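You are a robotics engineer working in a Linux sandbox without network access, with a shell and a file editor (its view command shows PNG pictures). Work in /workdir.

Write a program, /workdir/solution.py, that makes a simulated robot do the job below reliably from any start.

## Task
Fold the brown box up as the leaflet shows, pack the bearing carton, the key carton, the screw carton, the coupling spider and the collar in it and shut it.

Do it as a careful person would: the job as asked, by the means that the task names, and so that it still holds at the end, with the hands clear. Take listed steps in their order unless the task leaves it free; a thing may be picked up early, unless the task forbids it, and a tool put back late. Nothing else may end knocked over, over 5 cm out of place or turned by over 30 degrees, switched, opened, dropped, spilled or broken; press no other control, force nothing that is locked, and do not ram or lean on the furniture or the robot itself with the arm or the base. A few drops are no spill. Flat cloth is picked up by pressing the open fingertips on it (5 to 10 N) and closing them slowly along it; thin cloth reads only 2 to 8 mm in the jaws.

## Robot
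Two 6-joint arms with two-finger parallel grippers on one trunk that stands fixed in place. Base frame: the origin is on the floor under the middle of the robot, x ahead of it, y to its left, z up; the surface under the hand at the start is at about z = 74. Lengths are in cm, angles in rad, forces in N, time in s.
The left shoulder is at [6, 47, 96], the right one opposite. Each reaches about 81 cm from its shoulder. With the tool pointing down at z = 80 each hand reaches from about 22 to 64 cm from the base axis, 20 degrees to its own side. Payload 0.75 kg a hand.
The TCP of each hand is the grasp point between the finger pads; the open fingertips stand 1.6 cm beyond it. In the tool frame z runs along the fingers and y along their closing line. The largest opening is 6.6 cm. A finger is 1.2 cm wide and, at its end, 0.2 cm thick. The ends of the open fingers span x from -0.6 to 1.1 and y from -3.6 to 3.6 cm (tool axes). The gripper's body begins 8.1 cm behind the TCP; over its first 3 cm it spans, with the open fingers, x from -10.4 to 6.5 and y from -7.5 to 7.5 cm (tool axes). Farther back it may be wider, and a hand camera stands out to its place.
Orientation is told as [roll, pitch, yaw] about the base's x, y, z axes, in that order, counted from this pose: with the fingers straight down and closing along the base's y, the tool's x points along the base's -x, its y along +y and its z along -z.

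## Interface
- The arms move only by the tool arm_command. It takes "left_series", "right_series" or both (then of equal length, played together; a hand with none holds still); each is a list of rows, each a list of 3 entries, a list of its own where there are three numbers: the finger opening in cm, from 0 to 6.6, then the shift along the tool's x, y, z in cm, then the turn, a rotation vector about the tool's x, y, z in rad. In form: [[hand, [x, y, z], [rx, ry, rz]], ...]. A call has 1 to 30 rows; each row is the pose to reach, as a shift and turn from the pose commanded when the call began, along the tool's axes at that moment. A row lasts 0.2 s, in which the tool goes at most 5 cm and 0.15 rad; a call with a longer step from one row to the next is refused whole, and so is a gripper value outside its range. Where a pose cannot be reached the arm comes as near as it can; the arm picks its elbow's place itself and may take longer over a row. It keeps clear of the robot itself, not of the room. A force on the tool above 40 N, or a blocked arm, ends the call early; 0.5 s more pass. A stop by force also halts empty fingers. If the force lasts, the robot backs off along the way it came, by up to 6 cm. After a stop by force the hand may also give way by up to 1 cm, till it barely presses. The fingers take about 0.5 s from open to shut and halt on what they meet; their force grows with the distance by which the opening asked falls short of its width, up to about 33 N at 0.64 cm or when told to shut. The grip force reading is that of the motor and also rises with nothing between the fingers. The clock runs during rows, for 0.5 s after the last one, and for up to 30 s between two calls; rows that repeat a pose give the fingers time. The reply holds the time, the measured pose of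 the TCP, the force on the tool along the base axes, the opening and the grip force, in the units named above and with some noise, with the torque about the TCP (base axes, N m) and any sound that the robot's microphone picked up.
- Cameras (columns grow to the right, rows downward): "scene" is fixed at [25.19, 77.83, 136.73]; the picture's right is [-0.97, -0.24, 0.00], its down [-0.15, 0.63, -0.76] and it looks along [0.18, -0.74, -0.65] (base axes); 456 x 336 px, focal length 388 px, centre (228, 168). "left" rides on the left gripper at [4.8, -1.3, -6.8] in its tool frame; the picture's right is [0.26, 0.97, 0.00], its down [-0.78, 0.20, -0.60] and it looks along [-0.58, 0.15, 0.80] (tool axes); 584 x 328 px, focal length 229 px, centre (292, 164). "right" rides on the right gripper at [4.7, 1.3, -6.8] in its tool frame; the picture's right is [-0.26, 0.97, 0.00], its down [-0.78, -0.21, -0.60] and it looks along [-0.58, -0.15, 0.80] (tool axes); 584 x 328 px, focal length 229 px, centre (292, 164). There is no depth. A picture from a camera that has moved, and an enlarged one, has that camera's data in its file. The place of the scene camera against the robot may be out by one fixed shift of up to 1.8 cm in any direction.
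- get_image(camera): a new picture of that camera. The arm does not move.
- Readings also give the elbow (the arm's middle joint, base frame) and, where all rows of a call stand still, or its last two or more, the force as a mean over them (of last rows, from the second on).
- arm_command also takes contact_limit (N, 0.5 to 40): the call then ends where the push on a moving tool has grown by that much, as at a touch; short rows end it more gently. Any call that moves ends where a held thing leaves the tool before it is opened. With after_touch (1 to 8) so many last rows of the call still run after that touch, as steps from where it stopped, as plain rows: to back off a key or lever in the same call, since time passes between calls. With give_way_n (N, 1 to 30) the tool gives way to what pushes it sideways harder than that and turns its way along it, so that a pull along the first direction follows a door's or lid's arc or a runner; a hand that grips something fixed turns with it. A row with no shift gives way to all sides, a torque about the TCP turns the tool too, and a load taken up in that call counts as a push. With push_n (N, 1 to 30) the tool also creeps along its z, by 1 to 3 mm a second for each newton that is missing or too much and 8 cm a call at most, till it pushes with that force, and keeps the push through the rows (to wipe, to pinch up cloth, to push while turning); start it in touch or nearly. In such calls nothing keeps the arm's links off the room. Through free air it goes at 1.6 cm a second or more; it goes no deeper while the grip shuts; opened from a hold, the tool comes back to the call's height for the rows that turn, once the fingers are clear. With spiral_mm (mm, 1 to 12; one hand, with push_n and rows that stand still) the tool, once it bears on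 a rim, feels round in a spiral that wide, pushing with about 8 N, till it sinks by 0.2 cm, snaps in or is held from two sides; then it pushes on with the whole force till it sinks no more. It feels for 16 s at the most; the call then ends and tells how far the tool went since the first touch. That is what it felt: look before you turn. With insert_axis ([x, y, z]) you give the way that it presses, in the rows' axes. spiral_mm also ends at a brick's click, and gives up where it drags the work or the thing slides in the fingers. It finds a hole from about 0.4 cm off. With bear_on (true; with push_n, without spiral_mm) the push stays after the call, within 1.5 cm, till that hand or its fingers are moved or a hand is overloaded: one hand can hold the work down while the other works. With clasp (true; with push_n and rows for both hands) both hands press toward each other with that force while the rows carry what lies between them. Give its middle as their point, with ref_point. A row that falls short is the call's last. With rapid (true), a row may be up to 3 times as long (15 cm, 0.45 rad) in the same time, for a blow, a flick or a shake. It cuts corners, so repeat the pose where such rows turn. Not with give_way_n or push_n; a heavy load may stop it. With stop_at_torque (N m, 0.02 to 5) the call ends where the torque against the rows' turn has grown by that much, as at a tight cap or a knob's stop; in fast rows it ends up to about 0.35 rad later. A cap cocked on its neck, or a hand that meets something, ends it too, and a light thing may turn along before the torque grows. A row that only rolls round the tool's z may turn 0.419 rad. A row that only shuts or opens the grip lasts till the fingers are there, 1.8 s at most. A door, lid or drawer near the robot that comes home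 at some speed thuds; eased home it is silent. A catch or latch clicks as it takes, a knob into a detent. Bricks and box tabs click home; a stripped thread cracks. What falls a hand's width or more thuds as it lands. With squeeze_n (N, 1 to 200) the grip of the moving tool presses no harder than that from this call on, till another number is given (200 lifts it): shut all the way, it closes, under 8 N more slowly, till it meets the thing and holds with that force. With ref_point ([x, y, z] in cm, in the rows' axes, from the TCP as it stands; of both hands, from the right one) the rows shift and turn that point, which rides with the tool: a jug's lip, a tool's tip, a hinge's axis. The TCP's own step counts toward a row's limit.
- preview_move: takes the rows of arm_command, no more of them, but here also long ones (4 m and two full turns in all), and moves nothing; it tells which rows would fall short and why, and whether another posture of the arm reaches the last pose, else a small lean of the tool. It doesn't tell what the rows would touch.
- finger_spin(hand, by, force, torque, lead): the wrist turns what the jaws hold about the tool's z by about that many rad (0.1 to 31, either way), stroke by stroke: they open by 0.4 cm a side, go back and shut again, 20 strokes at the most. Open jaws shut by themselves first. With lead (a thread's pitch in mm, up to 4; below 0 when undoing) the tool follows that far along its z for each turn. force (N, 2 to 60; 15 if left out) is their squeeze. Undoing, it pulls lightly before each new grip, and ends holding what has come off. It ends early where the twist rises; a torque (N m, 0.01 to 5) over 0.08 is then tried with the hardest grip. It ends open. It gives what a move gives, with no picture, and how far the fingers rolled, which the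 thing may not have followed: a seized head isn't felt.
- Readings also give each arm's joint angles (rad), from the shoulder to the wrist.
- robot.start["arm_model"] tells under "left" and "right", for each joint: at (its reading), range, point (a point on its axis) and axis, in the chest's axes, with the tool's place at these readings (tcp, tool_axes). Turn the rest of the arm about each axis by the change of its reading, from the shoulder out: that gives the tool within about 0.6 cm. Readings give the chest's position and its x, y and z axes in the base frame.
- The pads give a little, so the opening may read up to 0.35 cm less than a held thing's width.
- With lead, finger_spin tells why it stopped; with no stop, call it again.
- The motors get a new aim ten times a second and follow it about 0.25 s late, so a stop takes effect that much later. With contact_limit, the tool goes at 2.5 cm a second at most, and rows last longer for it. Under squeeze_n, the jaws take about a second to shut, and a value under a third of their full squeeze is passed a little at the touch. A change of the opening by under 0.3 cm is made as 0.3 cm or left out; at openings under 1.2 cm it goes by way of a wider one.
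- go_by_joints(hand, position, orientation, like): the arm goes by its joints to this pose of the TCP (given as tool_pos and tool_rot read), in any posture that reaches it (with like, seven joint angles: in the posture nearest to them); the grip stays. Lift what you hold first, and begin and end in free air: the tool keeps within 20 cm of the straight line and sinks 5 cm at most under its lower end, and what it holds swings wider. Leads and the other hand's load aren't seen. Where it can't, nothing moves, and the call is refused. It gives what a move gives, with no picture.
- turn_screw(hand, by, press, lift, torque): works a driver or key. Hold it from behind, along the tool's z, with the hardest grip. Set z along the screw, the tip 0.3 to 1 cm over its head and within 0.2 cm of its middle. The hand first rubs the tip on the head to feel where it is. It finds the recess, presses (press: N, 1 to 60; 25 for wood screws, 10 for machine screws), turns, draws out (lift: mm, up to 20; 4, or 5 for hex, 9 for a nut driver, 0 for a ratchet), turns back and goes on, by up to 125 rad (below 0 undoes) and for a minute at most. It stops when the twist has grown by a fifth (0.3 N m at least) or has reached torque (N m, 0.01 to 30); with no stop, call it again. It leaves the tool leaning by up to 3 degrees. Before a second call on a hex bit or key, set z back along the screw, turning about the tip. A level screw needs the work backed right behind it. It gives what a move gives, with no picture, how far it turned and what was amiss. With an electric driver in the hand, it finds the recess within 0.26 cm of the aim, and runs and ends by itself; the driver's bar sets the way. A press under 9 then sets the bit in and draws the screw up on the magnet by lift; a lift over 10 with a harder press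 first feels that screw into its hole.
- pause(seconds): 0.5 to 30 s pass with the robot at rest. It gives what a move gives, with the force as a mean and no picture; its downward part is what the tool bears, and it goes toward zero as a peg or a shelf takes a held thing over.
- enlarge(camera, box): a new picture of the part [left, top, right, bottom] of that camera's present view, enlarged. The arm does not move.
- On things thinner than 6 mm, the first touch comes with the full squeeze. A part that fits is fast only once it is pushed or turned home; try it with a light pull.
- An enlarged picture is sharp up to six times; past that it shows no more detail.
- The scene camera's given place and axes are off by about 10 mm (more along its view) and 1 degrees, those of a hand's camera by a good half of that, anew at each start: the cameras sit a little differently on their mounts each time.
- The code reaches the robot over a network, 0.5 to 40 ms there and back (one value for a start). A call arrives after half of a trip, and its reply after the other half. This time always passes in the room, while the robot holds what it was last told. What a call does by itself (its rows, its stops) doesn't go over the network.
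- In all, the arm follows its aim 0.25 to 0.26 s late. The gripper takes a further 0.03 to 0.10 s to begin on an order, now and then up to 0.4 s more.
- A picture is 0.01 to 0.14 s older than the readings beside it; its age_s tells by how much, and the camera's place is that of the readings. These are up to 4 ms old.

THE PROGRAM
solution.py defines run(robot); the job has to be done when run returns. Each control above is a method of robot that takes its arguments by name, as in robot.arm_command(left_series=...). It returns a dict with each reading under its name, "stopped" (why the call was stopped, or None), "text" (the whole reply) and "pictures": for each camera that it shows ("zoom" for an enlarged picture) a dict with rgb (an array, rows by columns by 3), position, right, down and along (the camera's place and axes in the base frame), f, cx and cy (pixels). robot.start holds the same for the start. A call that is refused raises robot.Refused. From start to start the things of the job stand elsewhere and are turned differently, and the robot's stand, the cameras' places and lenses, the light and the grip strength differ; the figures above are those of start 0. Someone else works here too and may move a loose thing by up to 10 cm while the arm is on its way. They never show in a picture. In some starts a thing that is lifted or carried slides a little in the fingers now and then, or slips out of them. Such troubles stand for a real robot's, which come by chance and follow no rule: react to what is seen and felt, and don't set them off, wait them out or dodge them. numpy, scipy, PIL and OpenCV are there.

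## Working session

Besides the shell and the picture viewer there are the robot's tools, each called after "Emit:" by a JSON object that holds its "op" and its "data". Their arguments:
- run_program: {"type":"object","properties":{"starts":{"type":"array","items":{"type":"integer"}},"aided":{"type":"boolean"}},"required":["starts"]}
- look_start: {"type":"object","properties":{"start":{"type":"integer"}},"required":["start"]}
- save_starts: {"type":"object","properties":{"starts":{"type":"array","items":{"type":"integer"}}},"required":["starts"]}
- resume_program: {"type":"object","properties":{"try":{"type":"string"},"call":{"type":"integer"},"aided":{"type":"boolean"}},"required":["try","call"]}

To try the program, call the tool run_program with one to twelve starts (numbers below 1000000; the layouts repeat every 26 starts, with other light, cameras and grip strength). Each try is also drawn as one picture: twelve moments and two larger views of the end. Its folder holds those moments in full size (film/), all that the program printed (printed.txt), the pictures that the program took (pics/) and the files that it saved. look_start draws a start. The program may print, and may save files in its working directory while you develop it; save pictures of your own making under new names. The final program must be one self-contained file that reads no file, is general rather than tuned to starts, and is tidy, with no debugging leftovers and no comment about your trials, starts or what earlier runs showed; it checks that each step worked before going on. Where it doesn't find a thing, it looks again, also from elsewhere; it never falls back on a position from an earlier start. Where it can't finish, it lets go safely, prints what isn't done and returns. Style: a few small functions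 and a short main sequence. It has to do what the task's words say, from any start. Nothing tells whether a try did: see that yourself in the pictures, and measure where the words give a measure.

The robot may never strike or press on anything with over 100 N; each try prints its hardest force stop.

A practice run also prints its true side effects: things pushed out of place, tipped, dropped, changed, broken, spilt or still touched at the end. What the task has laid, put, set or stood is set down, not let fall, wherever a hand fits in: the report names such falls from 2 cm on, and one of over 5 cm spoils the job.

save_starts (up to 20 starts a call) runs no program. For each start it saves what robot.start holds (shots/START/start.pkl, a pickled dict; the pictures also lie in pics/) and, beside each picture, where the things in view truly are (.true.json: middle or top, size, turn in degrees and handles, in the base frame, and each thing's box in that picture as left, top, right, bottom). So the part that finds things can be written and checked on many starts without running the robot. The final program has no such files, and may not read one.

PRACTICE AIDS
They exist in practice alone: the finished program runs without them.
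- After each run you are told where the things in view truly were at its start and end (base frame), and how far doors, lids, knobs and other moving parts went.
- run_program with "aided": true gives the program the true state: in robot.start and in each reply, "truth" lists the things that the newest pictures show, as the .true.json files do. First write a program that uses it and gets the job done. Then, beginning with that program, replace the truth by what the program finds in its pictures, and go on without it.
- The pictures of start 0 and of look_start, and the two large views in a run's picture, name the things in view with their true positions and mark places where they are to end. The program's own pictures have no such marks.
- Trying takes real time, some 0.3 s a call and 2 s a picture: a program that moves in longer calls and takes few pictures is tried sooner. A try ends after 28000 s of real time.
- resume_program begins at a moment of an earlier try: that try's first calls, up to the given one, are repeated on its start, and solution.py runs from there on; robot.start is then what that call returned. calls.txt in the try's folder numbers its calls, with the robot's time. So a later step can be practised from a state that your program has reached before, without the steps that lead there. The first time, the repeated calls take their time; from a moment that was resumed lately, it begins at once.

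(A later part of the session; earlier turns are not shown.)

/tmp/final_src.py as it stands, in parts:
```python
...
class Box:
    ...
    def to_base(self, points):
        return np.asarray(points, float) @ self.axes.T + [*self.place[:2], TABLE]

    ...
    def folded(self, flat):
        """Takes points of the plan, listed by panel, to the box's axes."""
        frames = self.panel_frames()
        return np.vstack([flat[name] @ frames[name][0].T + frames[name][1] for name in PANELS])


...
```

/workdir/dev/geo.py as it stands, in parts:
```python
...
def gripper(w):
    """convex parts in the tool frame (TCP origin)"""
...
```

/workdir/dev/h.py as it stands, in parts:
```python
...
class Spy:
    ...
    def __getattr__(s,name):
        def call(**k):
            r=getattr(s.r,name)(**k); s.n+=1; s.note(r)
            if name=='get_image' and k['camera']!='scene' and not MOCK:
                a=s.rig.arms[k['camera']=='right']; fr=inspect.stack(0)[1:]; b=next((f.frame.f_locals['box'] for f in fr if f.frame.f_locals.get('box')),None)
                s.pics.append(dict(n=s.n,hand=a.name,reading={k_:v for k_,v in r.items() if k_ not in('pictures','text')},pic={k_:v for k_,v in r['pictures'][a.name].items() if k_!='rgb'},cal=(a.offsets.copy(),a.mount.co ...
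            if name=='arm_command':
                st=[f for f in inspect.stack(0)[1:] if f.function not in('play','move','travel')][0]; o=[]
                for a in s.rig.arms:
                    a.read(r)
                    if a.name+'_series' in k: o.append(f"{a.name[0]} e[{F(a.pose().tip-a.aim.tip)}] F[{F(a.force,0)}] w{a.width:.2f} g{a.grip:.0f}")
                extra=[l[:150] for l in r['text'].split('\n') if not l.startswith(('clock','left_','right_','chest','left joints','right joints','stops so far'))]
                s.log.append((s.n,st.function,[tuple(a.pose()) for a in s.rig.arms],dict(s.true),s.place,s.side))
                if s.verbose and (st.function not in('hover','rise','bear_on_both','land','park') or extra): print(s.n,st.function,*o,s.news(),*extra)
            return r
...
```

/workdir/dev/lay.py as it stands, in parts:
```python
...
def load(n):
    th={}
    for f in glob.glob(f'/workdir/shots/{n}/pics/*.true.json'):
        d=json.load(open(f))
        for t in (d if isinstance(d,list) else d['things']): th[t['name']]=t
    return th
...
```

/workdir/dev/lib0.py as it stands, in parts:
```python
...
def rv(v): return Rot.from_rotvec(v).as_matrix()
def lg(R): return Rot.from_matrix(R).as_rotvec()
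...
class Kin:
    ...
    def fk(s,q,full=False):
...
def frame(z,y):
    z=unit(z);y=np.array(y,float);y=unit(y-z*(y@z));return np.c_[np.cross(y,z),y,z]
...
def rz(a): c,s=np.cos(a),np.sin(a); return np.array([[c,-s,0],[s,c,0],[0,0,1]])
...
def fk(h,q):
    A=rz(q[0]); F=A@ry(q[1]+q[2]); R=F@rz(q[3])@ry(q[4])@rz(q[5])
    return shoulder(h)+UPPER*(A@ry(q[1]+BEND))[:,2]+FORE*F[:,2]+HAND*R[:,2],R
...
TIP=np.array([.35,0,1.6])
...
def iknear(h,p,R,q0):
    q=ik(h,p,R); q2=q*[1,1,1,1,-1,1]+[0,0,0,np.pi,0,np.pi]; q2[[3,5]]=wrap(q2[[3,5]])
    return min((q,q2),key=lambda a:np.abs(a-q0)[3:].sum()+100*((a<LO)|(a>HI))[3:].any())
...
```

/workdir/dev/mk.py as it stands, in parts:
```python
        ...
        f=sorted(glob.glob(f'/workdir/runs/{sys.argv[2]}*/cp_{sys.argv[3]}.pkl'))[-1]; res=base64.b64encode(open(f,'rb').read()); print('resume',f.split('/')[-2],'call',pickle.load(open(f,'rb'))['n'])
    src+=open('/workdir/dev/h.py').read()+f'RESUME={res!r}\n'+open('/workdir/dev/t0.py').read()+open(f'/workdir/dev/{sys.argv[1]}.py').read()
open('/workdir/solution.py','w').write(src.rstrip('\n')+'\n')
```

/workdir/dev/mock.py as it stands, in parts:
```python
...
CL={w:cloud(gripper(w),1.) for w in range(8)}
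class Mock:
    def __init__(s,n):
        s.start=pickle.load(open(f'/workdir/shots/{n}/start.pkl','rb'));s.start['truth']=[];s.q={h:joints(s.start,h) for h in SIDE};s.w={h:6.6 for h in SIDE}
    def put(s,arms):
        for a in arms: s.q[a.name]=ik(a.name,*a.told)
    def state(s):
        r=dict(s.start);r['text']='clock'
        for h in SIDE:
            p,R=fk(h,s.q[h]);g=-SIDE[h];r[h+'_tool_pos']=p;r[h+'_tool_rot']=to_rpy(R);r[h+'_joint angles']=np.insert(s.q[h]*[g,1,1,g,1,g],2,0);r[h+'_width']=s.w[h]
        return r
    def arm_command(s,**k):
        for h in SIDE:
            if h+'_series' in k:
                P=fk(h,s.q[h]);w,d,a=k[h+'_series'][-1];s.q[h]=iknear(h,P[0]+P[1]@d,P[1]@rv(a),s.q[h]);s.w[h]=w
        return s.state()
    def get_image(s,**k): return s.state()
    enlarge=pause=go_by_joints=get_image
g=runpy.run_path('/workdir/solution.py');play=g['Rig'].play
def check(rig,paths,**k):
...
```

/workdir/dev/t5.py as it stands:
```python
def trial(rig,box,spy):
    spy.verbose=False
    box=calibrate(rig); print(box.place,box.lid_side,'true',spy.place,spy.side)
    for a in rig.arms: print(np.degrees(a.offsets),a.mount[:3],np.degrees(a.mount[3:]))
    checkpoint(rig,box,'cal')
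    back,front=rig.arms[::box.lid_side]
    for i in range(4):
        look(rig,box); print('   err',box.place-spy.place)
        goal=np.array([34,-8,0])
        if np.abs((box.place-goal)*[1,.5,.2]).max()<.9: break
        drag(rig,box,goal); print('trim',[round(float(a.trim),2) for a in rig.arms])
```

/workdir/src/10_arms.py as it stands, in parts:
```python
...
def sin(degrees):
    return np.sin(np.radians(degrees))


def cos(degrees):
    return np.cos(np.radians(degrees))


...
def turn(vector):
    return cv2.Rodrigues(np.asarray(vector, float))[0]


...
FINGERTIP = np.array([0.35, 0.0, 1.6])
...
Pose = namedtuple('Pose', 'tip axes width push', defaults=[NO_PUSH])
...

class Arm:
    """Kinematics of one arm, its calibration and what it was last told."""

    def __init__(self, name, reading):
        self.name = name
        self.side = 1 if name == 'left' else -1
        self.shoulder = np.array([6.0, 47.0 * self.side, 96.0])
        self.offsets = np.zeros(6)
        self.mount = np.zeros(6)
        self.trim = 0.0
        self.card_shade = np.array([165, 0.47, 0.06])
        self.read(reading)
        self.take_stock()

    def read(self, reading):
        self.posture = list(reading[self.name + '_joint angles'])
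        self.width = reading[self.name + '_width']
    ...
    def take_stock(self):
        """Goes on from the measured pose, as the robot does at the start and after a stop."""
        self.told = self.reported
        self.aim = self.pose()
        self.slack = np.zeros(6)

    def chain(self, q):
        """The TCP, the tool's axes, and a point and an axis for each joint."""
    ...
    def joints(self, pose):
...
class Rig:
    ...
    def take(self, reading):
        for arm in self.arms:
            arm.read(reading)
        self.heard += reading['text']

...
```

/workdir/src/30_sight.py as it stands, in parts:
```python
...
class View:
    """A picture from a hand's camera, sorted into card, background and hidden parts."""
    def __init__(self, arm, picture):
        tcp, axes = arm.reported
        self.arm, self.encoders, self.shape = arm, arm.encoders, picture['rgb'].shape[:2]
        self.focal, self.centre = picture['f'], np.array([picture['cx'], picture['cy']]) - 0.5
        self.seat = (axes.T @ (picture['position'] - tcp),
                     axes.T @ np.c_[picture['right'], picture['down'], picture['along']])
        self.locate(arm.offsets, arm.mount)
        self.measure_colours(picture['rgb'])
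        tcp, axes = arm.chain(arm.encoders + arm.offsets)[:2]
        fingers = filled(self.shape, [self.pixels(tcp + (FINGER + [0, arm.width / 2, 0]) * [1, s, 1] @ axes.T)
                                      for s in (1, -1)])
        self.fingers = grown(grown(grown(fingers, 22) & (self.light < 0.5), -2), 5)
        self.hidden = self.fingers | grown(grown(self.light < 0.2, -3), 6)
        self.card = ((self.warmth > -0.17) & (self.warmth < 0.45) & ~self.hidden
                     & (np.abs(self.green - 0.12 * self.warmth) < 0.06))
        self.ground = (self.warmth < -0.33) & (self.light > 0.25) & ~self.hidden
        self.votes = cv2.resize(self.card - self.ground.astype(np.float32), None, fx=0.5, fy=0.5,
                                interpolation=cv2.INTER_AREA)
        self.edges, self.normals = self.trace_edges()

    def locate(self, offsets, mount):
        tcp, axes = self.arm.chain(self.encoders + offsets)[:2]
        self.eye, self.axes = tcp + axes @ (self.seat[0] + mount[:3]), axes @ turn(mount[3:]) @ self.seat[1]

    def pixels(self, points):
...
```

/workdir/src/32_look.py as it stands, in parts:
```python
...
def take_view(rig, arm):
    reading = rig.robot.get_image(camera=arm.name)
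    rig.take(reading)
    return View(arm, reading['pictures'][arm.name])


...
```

Emit:
{"op": "run_program", "data": {"starts": [17,20,24,5,16,12], "aided": true}}

```text
start 17: the program ran to its end; ended at 7 s after 4 calls; force stops 0; side effects: none; picture: runs/071_start17/film.png
truly, at the start (base frame, cm): brown box middle [34.8, 2.0, 74.1], turned 2.0 degrees; bearing carton middle [59.6, 17.3, 74.9], turned -93.0 degrees; brown box inside top [34.8, 2.2, 74.3], turned 2.0 degrees; key carton middle [54.4, 9.2, 74.9], turned -106.0 degrees; screw carton middle [57.0, -0.6, 75.0], turned 59.0 degrees; coupling spider middle [59.1, -12.1, 74.8], turned 162.0 degrees; collar middle [57.5, -25.2, 74.8], turned -1.0 degrees; brown box inner wall middle [35.5, -14.5, 74.1], turned to 0.0 degrees (shut 90.0, open 0.0); brown box wall top middle [35.4, -11.8, 74.1], turned to -0.0 degrees (shut 90.0, open 0.0); brown box front wall middle [35.2, -9.0, 74.1], turned to -0.0 degrees (shut 90.0, open 0.0); brown box left front ear middle [24.7, -9.7, 74.1], turned to -0.0 degrees (shut 90.0, open 0.0); brown box lid middle [33.8, 23.6, 74.1], turned to 0.0 degrees (shut 90.0, open 0.0); brown box back wall middle [34.3, 13.1, 74.1], turned to -0.0 degrees (shut 90.0, open 0.0); brown box right front ear middle [45.8, -8.7, 74.1], turned to -0.0 degrees (shut 90.0, open 0.0); brown box right lid wing middle [43.4, 24.4, 74.1], turned to 0.0 degrees (shut 90.0, open 0.0); brown box right back ear middle [44.8, 13.5, 74.1], turned to 0.0 degrees (shut 90.0, open 0.0)
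truly, at the end (base frame, cm): brown box middle [34.8, 2.0, 74.1], turned 2.0 degrees; bearing carton middle [59.6, 17.3, 74.9], turned -93.0 degrees; brown box inside top [34.8, 2.2, 74.3], turned 2.0 degrees; key carton middle [54.4, 9.2, 74.9], turned -106.0 degrees; screw carton middle [57.0, -0.6, 75.0], turned 59.0 degrees; coupling spider middle [59.1, -12.1, 74.8], turned 162.0 degrees; collar middle [57.5, -25.2, 74.8], turned -1.0 degrees; brown box left side middle [24.2, 1.6, 74.1], turned to 0.0 degrees (shut 90.0, open 0.0); brown box left back ear middle [23.8, 12.6, 74.1], turned to 0.0 degrees (shut 90.0, open 0.0); brown box back wall middle [34.3, 13.1, 74.1], turned to -0.0 degrees (shut 90.0, open 0.0); brown box left front ear middle [24.7, -9.7, 74.1], turned to -0.0 degrees (shut 90.0, open 0.0); brown box front wall middle [35.2, -9.0, 74.1], turned to -0.0 degrees (shut 90.0, open 0.0); brown box wall top middle [35.4, -11.8, 74.1], turned to -0.0 degrees (shut 90.0, open 0.0); brown box right side middle [45.3, 2.5, 74.1], turned to 0.0 degrees (shut 90.0, open 0.0); brown box inner wall middle [35.5, -14.5, 74.1], turned to 0.0 degrees (shut 90.0, open 0.0); brown box right back ear middle [44.8, 13.5, 74.1], turned to 0.0 degrees (shut 90.0, open 0.0)
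truly, parts that move: brown box inner wall turns from 90 (shut) to 0 (open) degrees: 0 at the start, 0 to 0 on the way, 0 at the end; brown box wall top turns from 90 (shut) to 0 (open) degrees: -0 at the start, -0 to -0 on the way, -0 at the end; brown box front wall turns from 90 (shut) to 0 (open) degrees: -0 at the start, -0 to -0 on the way, -0 at the end; brown box left front ear turns from 90 (shut) to 0 (open) degrees: -0 at the start, -0 to -0 on the way, -0 at the end; brown box lid turns from 90 (shut) to 0 (open) degrees: 0 at the start, 0 to 0 on the way, 0 at the end; brown box back wall turns from 90 (shut) to 0 (open) degrees: -0 at the start, -0 to -0 on the way, -0 at the end; brown box right front ear turns from 90 (shut) to 0 (open) degrees: -0 at the start, -0 to -0 on the way, -0 at the end; brown box right lid wing turns from 90 (shut) to 0 (open) degrees: 0 at the start, 0 to 0 on the way, 0 at the end

start 20: the program ran to its end; ended at 7 s after 4 calls; force stops 0; side effects: none; picture: runs/071_start20/film.png
truly, at the start (base frame, cm): brown box middle [39.0, -7.5, 74.1], turned 168.0 degrees; bearing carton middle [53.0, 25.5, 74.9], turned 17.0 degrees; brown box inside top [38.9, -7.6, 74.3], turned 168.0 degrees; key carton middle [57.0, 7.5, 74.9], turned -79.0 degrees; screw carton middle [58.7, -2.7, 75.0], turned 160.0 degrees; coupling spider middle [57.1, -14.2, 74.8], turned 165.0 degrees; collar middle [66.9, -23.8, 74.8], turned 83.0 degrees; brown box right front ear middle [31.0, 5.7, 74.1], turned to -0.0 degrees (shut 90.0, open 0.0); brown box right back ear middle [26.4, -16.0, 74.1], turned to 0.0 degrees (shut 90.0, open 0.0); brown box back wall middle [36.7, -18.3, 74.1], turned to 0.0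 degrees (shut 90.0, open 0.0); brown box inner wall middle [42.4, 8.7, 74.1], turned to 0.0 degrees (shut 90.0, open 0.0); brown box wall top middle [41.9, 6.0, 74.1], turned to 0.0 degrees (shut 90.0, open 0.0); brown box front wall middle [41.3, 3.4, 74.1], turned to -0.0 degrees (shut 90.0, open 0.0); brown box right lid wing middle [25.0, -26.9, 74.1], turned to 0.0 degrees (shut 90.0, open 0.0); brown box lid middle [34.4, -28.6, 74.1], turned to 0.0 degrees (shut 90.0, open 0.0); yellow hex key middle [30.5, 41.5, 80.0], turned -90.0 degrees
truly, at the end (base frame, cm): brown box middle [39.0, -7.5, 74.1], turned 168.0 degrees; bearing carton middle [53.0, 25.5, 74.9], turned 17.0 degrees; brown box inside top [38.9, -7.6, 74.3], turned 168.0 degrees; key carton middle [57.0, 7.5, 74.9], turned -79.0 degrees; screw carton middle [58.7, -2.7, 75.0], turned 160.0 degrees; coupling spider middle [57.1, -14.2, 74.8], turned 165.0 degrees; collar middle [66.9, -23.8, 74.8], turned 83.0 degrees; brown box lid flap middle [32.3, -38.5, 74.1], turned to -0.0 degrees (shut 90.0, open 0.0); brown box lid middle [34.4, -28.6, 74.1], turned to 0.0 degrees (shut 90.0, open 0.0); brown box left lid wing middle [43.7, -30.9, 74.1], turned to 0.0 degrees (shut 90.0, open 0.0); brown box right lid wing middle [25.0, -26.9, 74.1], turned to 0.0 degrees (shut 90.0, open 0.0); brown box right front ear middle [31.0, 5.7, 74.1], turned to -0.0 degrees (shut 90.0, open 0.0); brown box right side middle [28.6, -5.3, 74.1], turned to -0.0 degrees (shut 90.0, open 0.0); brown box front wall middle [41.3, 3.4, 74.1], turned to -0.0 degrees (shut 90.0, open 0.0); brown box wall top middle [41.9, 6.0, 74.1], turned to 0.0 degrees (shut 90.0, open 0.0); brown box inner wall middle [42.4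, 8.7, 74.1], turned to 0.0 degrees (shut 90.0, open 0.0)
truly, parts that move: brown box right front ear turns from 90 (shut) to 0 (open) degrees: -0 at the start, -0 to -0 on the way, -0 at the end; brown box right back ear turns from 90 (shut) to 0 (open) degrees: 0 at the start, 0 to 0 on the way, 0 at the end; brown box back wall turns from 90 (shut) to 0 (open) degrees: 0 at the start, 0 to 0 on the way, 0 at the end; brown box inner wall turns from 90 (shut) to 0 (open) degrees: 0 at the start, 0 to 0 on the way, 0 at the end; brown box wall top turns from 90 (shut) to 0 (open) degrees: 0 at the start, 0 to 0 on the way, 0 at the end; brown box front wall turns from 90 (shut) to 0 (open) degrees: -0 at the start, -0 to -0 on the way, -0 at the end; brown box right lid wing turns from 90 (shut) to 0 (open) degrees: 0 at the start, 0 to 0 on the way, 0 at the end; brown box lid turns from 90 (shut) to 0 (open) degrees: 0 at the start, 0 to 0 on the way, 0 at the end

start 24: the program ran to its end; ended at 7 s after 4 calls; force stops 0; side effects: none; picture: runs/071_start24/film.png
truly, at the start (base frame, cm): brown box middle [35.1, 17.0, 74.1], turned 29.0 degrees; bearing carton middle [54.8, 37.6, 74.9], turned -75.0 degrees; brown box inside top [35.0, 17.1, 74.3], turned 29.0 degrees; key carton middle [56.8, 25.8, 74.9], turned 162.0 degrees; screw carton middle [55.7, 9.6, 75.0], turned -98.0 degrees; coupling spider middle [59.0, -10.5, 74.8], turned -61.0 degrees; collar middle [58.8, -1.3, 74.8], turned -35.0 degrees; brown box left front ear middle [31.4, 2.0, 74.1], turned to -0.0 degrees (shut 90.0, open 0.0); brown box inner wall middle [43.2, 2.6, 74.1], turned to 0.0 degrees (shut 90.0, open 0.0); brown box wall top middle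 [41.9, 5.0, 74.1], turned to -0.0 degrees (shut 90.0, open 0.0); brown box front wall middle [40.5, 7.3, 74.1], turned to -0.0 degrees (shut 90.0, open 0.0); brown box right back ear middle [38.8, 31.8, 74.1], turned to 0.0 degrees (shut 90.0, open 0.0); brown box left side middle [25.9, 11.8, 74.1], turned to 0.0 degrees (shut 90.0, open 0.0); brown box right side middle [44.3, 22.2, 74.1], turned to -0.0 degrees (shut 90.0, open 0.0); brown box back wall middle [29.6, 26.6, 74.1], turned to -0.0 degrees (shut 90.0, open 0.0); brown box right front ear middle [49.8, 12.4, 74.1], turned to -0.0 degrees (shut 90.0, open 0.0)
truly, at the end (base frame, cm): brown box middle [35.1, 17.0, 74.1], turned 29.0 degrees; bearing carton middle [54.8, 37.6, 74.9], turned -75.0 degrees; brown box inside top [35.0, 17.1, 74.3], turned 29.0 degrees; key carton middle [56.8, 25.8, 74.9], turned 162.0 degrees; screw carton middle [55.7, 9.6, 75.0], turned -98.0 degrees; coupling spider middle [59.0, -10.5, 74.8], turned -61.0 degrees; collar middle [58.8, -1.3, 74.8], turned -35.0 degrees; brown box left front ear middle [31.4, 2.0, 74.1], turned to -0.0 degrees (shut 90.0, open 0.0); brown box left side middle [25.9, 11.8, 74.1], turned to 0.0 degrees (shut 90.0, open 0.0); brown box front wall middle [40.5, 7.3, 74.1], turned to -0.0 degrees (shut 90.0, open 0.0); brown box wall top middle [41.9, 5.0, 74.1], turned to -0.0 degrees (shut 90.0, open 0.0); brown box inner wall middle [43.2, 2.6, 74.1], turned to 0.0 degrees (shut 90.0, open 0.0); brown box left back ear middle [20.5, 21.4, 74.1], turned to 0.0 degrees (shut 90.0, open 0.0); brown box back wall middle [29.6, 26.6, 74.1], turned to -0.0 degrees (shut 90.0, open 0.0); brown box right front ear middle [49.8, 12.4, 74.1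], turned to -0.0 degrees (shut 90.0, open 0.0); brown box right side middle [44.3, 22.2, 74.1], turned to -0.0 degrees (shut 90.0, open 0.0)
truly, parts that move: brown box left front ear turns from 90 (shut) to 0 (open) degrees: -0 at the start, -0 to -0 on the way, -0 at the end; brown box inner wall turns from 90 (shut) to 0 (open) degrees: 0 at the start, 0 to 0 on the way, 0 at the end; brown box wall top turns from 90 (shut) to 0 (open) degrees: -0 at the start, -0 to -0 on the way, -0 at the end; brown box front wall turns from 90 (shut) to 0 (open) degrees: -0 at the start, -0 to -0 on the way, -0 at the end; brown box right back ear turns from 90 (shut) to 0 (open) degrees: 0 at the start, 0 to 0 on the way, 0 at the end; brown box left side turns from 90 (shut) to 0 (open) degrees: 0 at the start, 0 to 0 on the way, 0 at the end; brown box right side turns from 90 (shut) to 0 (open) degrees: -0 at the start, -0 to -0 on the way, -0 at the end; brown box back wall turns from 90 (shut) to 0 (open) degrees: -0 at the start, -0 to -0 on the way, -0 at the end

start 5: the program ran to its end; ended at 7 s after 4 calls; force stops 0; side effects: none; picture: runs/071_start5/film.png
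truly, at the start (base frame, cm): brown box middle [35.7, -12.9, 74.1], turned 28.0 degrees; bearing carton middle [56.3, 21.9, 74.9], turned 86.0 degrees; brown box inside top [35.7, -12.8, 74.3], turned 28.0 degrees; key carton middle [58.8, -2.1, 74.9], turned 73.0 degrees; screw carton middle [61.4, -21.0, 75.0], turned 91.0 degrees; coupling spider middle [48.6, 13.2, 74.8], turned 135.0 degrees; collar middle [60.0, -13.4, 74.8], turned -90.0 degrees; brown box right lid wing middle [34.0, 10.9, 74.1], turned to 0.0 degrees (shut 90.0, open 0.0); brown box lid middle [25.7, 6.2, 74.1], turned to -0.0 degrees (shut 90.0, open 0.0); brown box front wall middle [40.9, -22.7, 74.1], turned to -0.0 degrees (shut 90.0, open 0.0); brown box right back ear middle [39.9, 1.7, 74.1], turned to 0.0 degrees (shut 90.0, open 0.0); brown box lid flap middle [21.0, 15.2, 74.1], turned to 0.0 degrees (shut 90.0, open 0.0); brown box wall top middle [42.2, -25.2, 74.1], turned to 0.0 degrees (shut 90.0, open 0.0); brown box left front ear middle [31.6, -27.8, 74.1], turned to -0.0 degrees (shut 90.0, open 0.0); brown box inner wall middle [43.4, -27.5, 74.1], turned to 0.0 degrees (shut 90.0, open 0.0); brown box left side middle [26.4, -17.8, 74.1], turned to 0.0 degrees (shut 90.0, open 0.0)
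truly, at the end (base frame, cm): brown box middle [35.7, -12.9, 74.1], turned 28.0 degrees; bearing carton middle [56.3, 21.9, 74.9], turned 86.0 degrees; brown box inside top [35.7, -12.8, 74.3], turned 28.0 degrees; key carton middle [58.8, -2.1, 74.9], turned 73.0 degrees; screw carton middle [61.4, -21.0, 75.0], turned 91.0 degrees; coupling spider middle [48.6, 13.2, 74.8], turned 135.0 degrees; collar middle [60.0, -13.4, 74.8], turned -90.0 degrees; brown box left front ear middle [31.6, -27.8, 74.1], turned to -0.0 degrees (shut 90.0, open 0.0); brown box lid middle [25.7, 6.2, 74.1], turned to -0.0 degrees (shut 90.0, open 0.0); brown box inner wall middle [43.4, -27.5, 74.1], turned to 0.0 degrees (shut 90.0, open 0.0); brown box back wall middle [30.6, -3.1, 74.1], turned to -0.0 degrees (shut 90.0, open 0.0); brown box wall top middle [42.2, -25.2, 74.1], turned to 0.0 degrees (shut 90.0, open 0.0); brown box left lid wing middle [17.1, 2.1, 74.1], turned to 0.0 degrees (shut 90.0, open 0.0); brown box right lid wing middle [34.0, 10.9, 74.1], turned to 0.0 degrees (shut 90.0, open 0.0); brown box front wall middle [40.9, -22.7, 74.1], turned to -0.0 degrees (shut 90.0, open 0.0); brown box left back ear middle [21.3, -8.1, 74.1], turned to 0.0 degrees (shut 90.0, open 0.0)
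truly, parts that move: brown box right lid wing turns from 90 (shut) to 0 (open) degrees: 0 at the start, 0 to 0 on the way, 0 at the end; brown box lid turns from 90 (shut) to 0 (open) degrees: -0 at the start, -0 to -0 on the way, -0 at the end; brown box front wall turns from 90 (shut) to 0 (open) degrees: -0 at the start, -0 to -0 on the way, -0 at the end; brown box right back ear turns from 90 (shut) to 0 (open) degrees: 0 at the start, 0 to 0 on the way, 0 at the end; brown box lid flap turns from 90 (shut) to 0 (open) degrees: 0 at the start, 0 to 0 on the way, 0 at the end; brown box wall top turns from 90 (shut) to 0 (open) degrees: 0 at the start, 0 to 0 on the way, 0 at the end; brown box left front ear turns from 90 (shut) to 0 (open) degrees: -0 at the start, -0 to -0 on the way, -0 at the end; brown box inner wall turns from 90 (shut) to 0 (open) degrees: 0 at the start, 0 to 0 on the way, 0 at the end

start 16: the program ran to its end; ended at 7 s after 4 calls; force stops 0; side effects: none; picture: runs/071_start16/film.png
truly, at the start (base frame, cm): brown box middle [39.5, -15.6, 74.1], turned -17.0 degrees; bearing carton middle [60.0, 20.9, 74.9], turned -31.0 degrees; brown box inside top [39.5, -15.5, 74.3], turned -17.0 degrees; key carton middle [58.4, 12.5, 74.9], turned 159.0 degrees; screw carton middle [61.1, 3.8, 75.0], turned 85.0 degrees; coupling spider middle [60.0, -14.1, 74.8], turned -42.0 degrees; collar middle [54.7, -24.7, 74.8], turned 40.0 degrees; brown box left lid wing middle [36.8, 8.2, 74.1], turned to 0.0 degrees (shut 90.0, open 0.0); brown box front wall middle [36.2, -26.2, 74.1], turned to -0.0 degrees (shut 90.0, open 0.0); brown box wall top middle [35.4, -28.8, 74.1], turned to 0.0 degrees (shut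 90.0, open 0.0); brown box left front ear middle [26.1, -23.3, 74.1], turned to -0.0 degrees (shut 90.0, open 0.0); brown box inner wall middle [34.6, -31.4, 74.1], turned to 0.0 degrees (shut 90.0, open 0.0); brown box left back ear middle [32.6, -2.0, 74.1], turned to 0.0 degrees (shut 90.0, open 0.0); brown box left side middle [29.4, -12.5, 74.1], turned to 0.0 degrees (shut 90.0, open 0.0); brown box lid middle [45.8, 5.1, 74.1], turned to 0.0 degrees (shut 90.0, open 0.0); brown box right front ear middle [46.3, -29.5, 74.1], turned to 0.0 degrees (shut 90.0, open 0.0)
truly, at the end (base frame, cm): brown box middle [39.5, -15.6, 74.1], turned -17.0 degrees; bearing carton middle [60.0, 20.9, 74.9], turned -31.0 degrees; brown box inside top [39.5, -15.5, 74.3], turned -17.0 degrees; key carton middle [58.4, 12.5, 74.9], turned 159.0 degrees; screw carton middle [61.1, 3.8, 75.0], turned 85.0 degrees; coupling spider middle [60.0, -14.1, 74.8], turned -42.0 degrees; collar middle [54.7, -24.7, 74.8], turned 40.0 degrees; brown box inner wall middle [34.6, -31.4, 74.1], turned to 0.0 degrees (shut 90.0, open 0.0); brown box wall top middle [35.4, -28.8, 74.1], turned to 0.0 degrees (shut 90.0, open 0.0); brown box front wall middle [36.2, -26.2, 74.1], turned to -0.0 degrees (shut 90.0, open 0.0); brown box left back ear middle [32.6, -2.0, 74.1], turned to 0.0 degrees (shut 90.0, open 0.0); brown box right front ear middle [46.3, -29.5, 74.1], turned to 0.0 degrees (shut 90.0, open 0.0); brown box left lid wing middle [36.8, 8.2, 74.1], turned to 0.0 degrees (shut 90.0, open 0.0); brown box left front ear middle [26.1, -23.3, 74.1], turned to -0.0 degrees (shut 90.0, open 0.0); brown box left side middle [29.4, -12.5, 74.1], turned to 0.0 degrees (shut 90.0,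 open 0.0); brown box back wall middle [42.7, -5.0, 74.1], turned to -0.0 degrees (shut 90.0, open 0.0)
truly, parts that move: brown box left lid wing turns from 90 (shut) to 0 (open) degrees: 0 at the start, 0 to 0 on the way, 0 at the end; brown box front wall turns from 90 (shut) to 0 (open) degrees: -0 at the start, -0 to -0 on the way, -0 at the end; brown box wall top turns from 90 (shut) to 0 (open) degrees: 0 at the start, 0 to 0 on the way, 0 at the end; brown box left front ear turns from 90 (shut) to 0 (open) degrees: -0 at the start, -0 to -0 on the way, -0 at the end; brown box inner wall turns from 90 (shut) to 0 (open) degrees: 0 at the start, 0 to 0 on the way, 0 at the end; brown box left back ear turns from 90 (shut) to 0 (open) degrees: 0 at the start, 0 to 0 on the way, 0 at the end; brown box left side turns from 90 (shut) to 0 (open) degrees: 0 at the start, 0 to 0 on the way, 0 at the end; brown box lid turns from 90 (shut) to 0 (open) degrees: 0 at the start, 0 to 0 on the way, 0 at the end

start 12: the program ran to its end; ended at 8 s after 4 calls; force stops 0; side effects: none; picture: runs/071_start12/film.png
truly, at the start (base frame, cm): brown box middle [32.3, 9.3, 74.1], turned -16.0 degrees; bearing carton middle [59.5, 40.6, 74.9], turned 173.0 degrees; brown box inside top [32.4, 9.5, 74.3], turned -16.0 degrees; key carton middle [54.3, 28.4, 74.9], turned 112.0 degrees; screw carton middle [63.6, 10.9, 75.0], turned 99.0 degrees; coupling spider middle [46.4, -10.2, 74.8], turned 166.0 degrees; collar middle [57.7, 2.3, 74.8], turned -129.0 degrees; brown box right front ear middle [39.3, -4.5, 74.1], turned to -0.0 degrees (shut 90.0, open 0.0); brown box wall top middle [28.4, -4.0, 74.1], turned to -0.0 degrees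 (shut 90.0, open 0.0); brown box front wall middle [29.2, -1.3, 74.1], turned to -0.0 degrees (shut 90.0, open 0.0); brown box inner wall middle [27.6, -6.5, 74.1], turned to 0.0 degrees (shut 90.0, open 0.0); brown box lid middle [38.4, 30.1, 74.1], turned to 0.0 degrees (shut 90.0, open 0.0); brown box right side middle [42.4, 6.3, 74.1], turned to 0.0 degrees (shut 90.0, open 0.0); brown box left lid wing middle [29.3, 33.1, 74.1], turned to 0.0 degrees (shut 90.0, open 0.0); brown box right lid wing middle [47.7, 27.7, 74.1], turned to 0.0 degrees (shut 90.0, open 0.0); brown box back wall middle [35.4, 19.9, 74.1], turned to -0.0 degrees (shut 90.0, open 0.0)
truly, at the end (base frame, cm): brown box middle [32.3, 9.3, 74.1], turned -16.0 degrees; bearing carton middle [59.5, 40.6, 74.9], turned 173.0 degrees; brown box inside top [32.4, 9.5, 74.3], turned -16.0 degrees; key carton middle [54.3, 28.4, 74.9], turned 112.0 degrees; screw carton middle [63.6, 10.9, 75.0], turned 99.0 degrees; coupling spider middle [46.4, -10.2, 74.8], turned 166.0 degrees; collar middle [57.7, 2.3, 74.8], turned -129.0 degrees; brown box front wall middle [29.2, -1.3, 74.1], turned to -0.0 degrees (shut 90.0, open 0.0); brown box wall top middle [28.4, -4.0, 74.1], turned to -0.0 degrees (shut 90.0, open 0.0); brown box left front ear middle [19.0, 1.5, 74.1], turned to -0.0 degrees (shut 90.0, open 0.0); brown box left side middle [22.2, 12.3, 74.1], turned to 0.0 degrees (shut 90.0, open 0.0); brown box inner wall middle [27.6, -6.5, 74.1], turned to 0.0 degrees (shut 90.0, open 0.0); brown box right front ear middle [39.3, -4.5, 74.1], turned to -0.0 degrees (shut 90.0, open 0.0); brown box right side middle [42.4, 6.3, 74.1], turned to 0.0 degrees (shut 90.0, open 0.0); brown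 box back wall middle [35.4, 19.9, 74.1], turned to -0.0 degrees (shut 90.0, open 0.0); brown box left back ear middle [25.3, 22.9, 74.1], turned to 0.0 degrees (shut 90.0, open 0.0)
truly, parts that move: brown box right front ear turns from 90 (shut) to 0 (open) degrees: -0 at the start, -0 to -0 on the way, -0 at the end; brown box wall top turns from 90 (shut) to 0 (open) degrees: -0 at the start, -0 to -0 on the way, -0 at the end; brown box front wall turns from 90 (shut) to 0 (open) degrees: -0 at the start, -0 to -0 on the way, -0 at the end; brown box inner wall turns from 90 (shut) to 0 (open) degrees: 0 at the start, 0 to 0 on the way, 0 at the end; brown box lid turns from 90 (shut) to 0 (open) degrees: 0 at the start, 0 to 0 on the way, 0 at the end; brown box right side turns from 90 (shut) to 0 (open) degrees: 0 at the start, 0 to 0 on the way, 0 at the end; brown box left lid wing turns from 90 (shut) to 0 (open) degrees: 0 at the start, 0 to 0 on the way, 0 at the end; brown box right lid wing turns from 90 (shut) to 0 (open) degrees: 0 at the start, 0 to 0 on the way, 0 at the end
```

```bash
cd /workdir; cat runs/071_start17/out.txt; cat o; grep -n "^def \|^class \|^[A-Z]*=" dev/lib0.py | head -30
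```

```text
Traceback (most recent call last):
  File "solution.py", line 1077, in run
    try: trial(rig,box,spy)
         ~~~~~^^^^^^^^^^^^^
  File "solution.py", line 1110, in trial
    box=calibrate(rig); print(box.place,box.lid_side,'true',spy.place,spy.side)
  File "solution.py", line 620, in calibrate
    view = take_view(rig, arm)
  File "solution.py", line 555, in take_view
    rig.take(reading)
    ~~~~~~~~^^^^^^^^^
  File "solution.py", line 206, in take
    arm.read(reading)
    ~~~~~~~~^^^^^^^^^
  File "solution.py", line 101, in read
    self.posture = list(reading[self.name + '_joint angles'])
                        ~~~~~~~^^^^^^^^^^^^^^^^^^^^^^^^^^^^^
KeyError: 'left_joint angles'

#!/bin/sh
cut -c1-${2:-200} $(ls -d runs/${1:-}* | tail -1)/out.txt
5:def rv(v): return Rot.from_rotvec(v).as_matrix()
6:def lg(R): return Rot.from_matrix(R).as_rotvec()
7:def from_rpy(a): return Rot.from_euler('xyz', a).as_matrix() @ R0
8:def to_rpy(R): return Rot.from_matrix(R @ R0).as_euler('xyz')
9:def unit(v): v=np.asarray(v,float); return v/np.linalg.norm(v)
10:class Kin:
36:def q6(r,h): return np.array(r[h+'_joint angles'])[[0,1,3,4,5,6]]
37:class Bot:
73:def lean(h,p,a,spin=0):
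77:def angles(r):
79:def boxpose(r):
83:class Cal(Bot):
103:def frame(z,y):
107:def rx(a): c,s=np.cos(a),np.sin(a); return np.array([[1,0,0],[0,c,-s],[0,s,c]])
108:def ry(a): c,s=np.cos(a),np.sin(a); return np.array([[c,0,s],[0,1,0],[-s,0,c]])
109:def rz(a): c,s=np.cos(a),np.sin(a); return np.array([[c,-s,0],[s,c,0],[0,0,1]])
110:def shoulder(h): return np.array([6.,47*SIDE[h],96])
111:def joints(r,h): s=-SIDE[h]; return np.array(r[h+'_joint angles'])[[0,1,3,4,5,6]]*[s,1,1,s,1,s]
112:def fk(h,q):
115:def ik(h,p,R):
122:TIP=np.array([.35,0,1.6])
123:BIAS=np.array([0,9,-2,0,3,0])/1000; FRIC=np.array([3,12,8,6,2,7])/1000
124:LO=np.array([-3.05,-1.81,.25,-2.95,-1.75,-2.95]); HI=np.array([3.05,1.18,3.1,2.95,2.1,2.95])
125:KK=np.array([130,200,210,45,100,30.])
126:def wrap(a): return (a+np.pi)%(2*np.pi)-np.pi
127:def iknear(h,p,R,q0):
130:class Short(Exception): pass
131:class X(Cal):
179:def tool(az,lean,spin=0): a=np.radians([az,lean,spin]); return rz(a[0])@ry(-a[1])@R0@rz(a[2])
180:def run(robot):
```

```bash
cd /workdir; cat runs/071_start17/pics/00[1-9]_left.json; python - <<'E'
s=open('src/10_arms.py').read()
s=s.replace("""        self.read(reading)
        self.take_stock()
""","""        self.read(reading)
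        self.take_stock()
        (tcp, axes), (eye, camera) = self.reported, camera_frame(reading['pictures'][name])
        self.seat = axes.T @ (eye - tcp), axes.T @ camera
""",1)
s=s.replace('''class Arm:''','''def camera_frame(picture):
    axes = np.c_[picture['right'], picture['down'], picture['along']]
    return np.array(picture['position']), Rotation.from_matrix(axes).as_matrix()


class Arm:''',1)
open('src/10_arms.py','w').write(s)
s=open('src/30_sight.py').read()
s=s.replace("""        tcp, axes = arm.reported
        self.arm, self.encoders, self.shape = arm, arm.encoders, picture['rgb'].shape[:2]
""","""        eye, camera = camera_frame(picture)
        axes = camera @ arm.seat[1].T
        self.encoders = arm.joints(Pose(eye + axes @ (FINGERTIP - arm.seat[0]), axes, arm.width))
        self.arm, self.shape = arm, picture['rgb'].shape[:2]
""")
s=s.replace("""        self.seat = (axes.T @ (picture['position'] - tcp),
                     axes.T @ np.c_[picture['right'], picture['down'], picture['along']])
""","")
s=s.replace("arm.chain(arm.encoders + arm.offsets)","arm.chain(self.encoders + arm.offsets)")
s=s.replace("""        self.eye, self.axes = tcp + axes @ (self.seat[0] + mount[:3]), axes @ turn(mount[3:]) @ self.seat[1]
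""","""        self.eye = tcp + axes @ (self.arm.seat[0] + mount[:3])
        self.axes = axes @ turn(mount[3:]) @ self.arm.seat[1]
""")
open('src/30_sight.py','w').write(s)
s=open('src/32_look.py').read()
s=s.replace("""    reading = rig.robot.get_image(camera=arm.name)
    rig.take(reading)
    return View(arm, reading['pictures'][arm.name])""","""    return View(arm, rig.robot.get_image(camera=arm.name)['pictures'][arm.name])""")
open('src/32_look.py','w').write(s)
s=open('dev/h.py').read()
s=s.replace("reading={k_:v for k_,v in r.items() if k_ not in('pictures','text')}","truth=r.get('truth')").replace("cal=(a.offsets.copy(),a.mount.copy(),a.card_shade.copy())","arm={k_:v for k_,v in a.__dict__.items() if k_!='aim'}")
open('dev/h.py','w').write(s)
s=open('dev/mock.py').read()
s=s.replace("""    def get_image(s,**k): return s.state()
    enlarge=pause=go_by_joints=get_image
""","""    def pause(s,**k): return s.state()
    enlarge=go_by_joints=pause
    def get_image(s,camera):
        if camera=='scene': return {'text':''}
        import cv2
        p=dict(s.start['pictures'][camera]);a,A=fk(camera,joints(s.start,camera));b,B=fk(camera,s.q[camera])
        for k in('right','down','along'): p[k]=B@A.T@p[k]
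        p['position']=b+B@A.T@(p['position']-a);M=np.c_[p['right'],p['down'],p['along']]
        fr=inspect.stack(0)[1:]
        if not any(f.function=='calibrate' for f in fr): s.box=next((f.frame.f_locals['box'] for f in fr if f.frame.f_locals.get('box')),s.box)
        im=np.zeros((328,584,3),np.uint8);im[:]=(108,116,126)
        def fill(P,c):
            d=(P-p['position'])@M;x=d[:,:2]/np.maximum(d[:,2:],.5)*p['f']+[p['cx']-.5,p['cy']-.5];big=np.zeros((984,1752),np.uint8)
            cv2.fillConvexPoly(layer,cv2.convexHull(((x*3+1)*16).astype(np.int32)),c,shift=4)
        layer=cv2.resize(im,None,fx=3,fy=3)
        for P in np.split(s.box.to_base(s.box.folded(g['CORNERS'])),g['CORNER_SPLITS']): fill(P,(200,170,122))
        for k,(c,yaw,size) in s.parts.items():
            o=np.array([[1,1],[1,-1],[-1,-1],[-1,1]]) if 'carton' in k else np.c_[np.cos(np.arange(24)/3.82),np.sin(np.arange(24)/3.82)]
            fill(np.array([[*x,z] for x in o for z in(-1,1)])*size/2@rz(np.radians(yaw)).T+c,COLS[k])
        for P in gripper(s.w[camera])[:2]: fill(P@B.T+b,(25,25,25))
        p['rgb']=cv2.resize(layer,(584,328),interpolation=cv2.INTER_AREA);return {'text':'','pictures':{camera:p}}
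""")
s=s.replace("    def put(s,arms)","""        th=load(n);b=th['brown box'];s.box=g['Box']([*b['centre'][:2],(b['yaw']+90)%180-90],1 if abs(b['yaw'])<90 else -1)
        th.setdefault('coupling spider',dict(centre=[57,-3,74.8],yaw=0,size=[4.4,4.4,1.6]))
        s.parts={k:[np.array(th[k]['centre']),th[k]['yaw'],np.array(th[k]['size'])] for k in COLS}
    def put(s,arms)""")
s=s.replace("s.q[h]=iknear(h,P[0]+P[1]@d,P[1]@rv(a),s.q[h]);s.w[h]=w","""s.q[h]=iknear(h,P[0]+P[1]@d,P[1]@rv(a),s.q[h]);s.w[h]=w;Q=fk(h,s.q[h])
                for v in s.parts.values():
                    t=P[0]+P[1]@TIP;e=t-v[0]
                    if w<.1 and np.hypot(*e[:2])<1.6 and e[2]<1.7:
                        m=Q[0]+Q[1]@TIP-t
                        if P_w>1: s.w[h]=v[2][1];v[0]=v[0]+m;v[1]+=np.degrees(lg(Q[1]@P[1].T)[2])
                        else: v[0]=v[0]+m*[1,1,0]
                    elif np.hypot(*e[:2])<1.6: v[0][2]=min(v[0][2],74.3+v[2][2]/2)""")
s=s.replace("P=fk(h,s.q[h]);w,d,a","P=fk(h,s.q[h]);P_w=s.w[h];w,d,a")
s=s.replace("class Mock:","from lay import load\nCOLS={'bearing carton':(30,70,160),'key carton':(40,120,65),'screw carton':(215,110,40),'coupling spider':(200,45,40),'collar':(45,43,48)}\nclass Mock:")
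open('dev/mock.py','w').write(s)
s=open('dev/t5.py').read()
s=s.replace("box.place-spy.place","MOCK or box.place-spy.place")
open('dev/t5.py','w').write(s)
E
python dev/mk.py t5; time python dev/mock.py 24;  python dev/mock.py 20
```

```text
{"position": [22.46, 2.39, 111.74], "right": [-0.2522, 0.9677, -0.0034], "down": [0.7759, 0.2042, 0.5968], "along": [0.5782, 0.1479, -0.8024], "f": 229.4, "cx": 292.0, "cy": 164.0, "age_s": 0.043}calibrated 26 0.22148345710231182
[35.09 16.98 28.98] 1 true None 1
[-0.01  0.02 -0.02 -0.01  0.01  0.  ] [-0.02  0.01  0.04] [ 0.    0.02 -0.  ]
[ 0.    0.03  0.    0.   -0.01  0.01] [-0.03 -0.02  0.02] [-0.02  0.04  0.  ]
CHECKPOINT cal 81
FAILED a hand cannot reach that far ['run', 'trial', 'look', 'travel']
calibrated 26 0.24381811296357778
[ 38.97  -7.51 -12.  ] -1 true None 1
[-0.03  0.06 -0.05 -0.01  0.01 -0.03] [-0.04  0.01  0.01] [ 0.02  0.04 -0.  ]
[ 0.02 -0.01  0.06  0.   -0.03  0.  ] [-0.03 -0.02  0.01] [-0.03  0.04  0.  ]
CHECKPOINT cal 81
look 0.9960285941223193 [ 38.94  -7.53 -11.99]
   err True
call 89 ['land', 'drag'] platform 14.6 hands 99.0 q5 1.18 body z 8.3 q2 1.13
call 94 ['drag', 'trial'] platform 9.1 hands 4.1 q5 0.43 body z 8.3 q2 1.13
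trim [0.0, 0.0]
look 0.9976525821596244 [33.97 -8.02  0.01]
   err True
real	0m8.231s
user	0m12.238s
sys	0m0.212s
```

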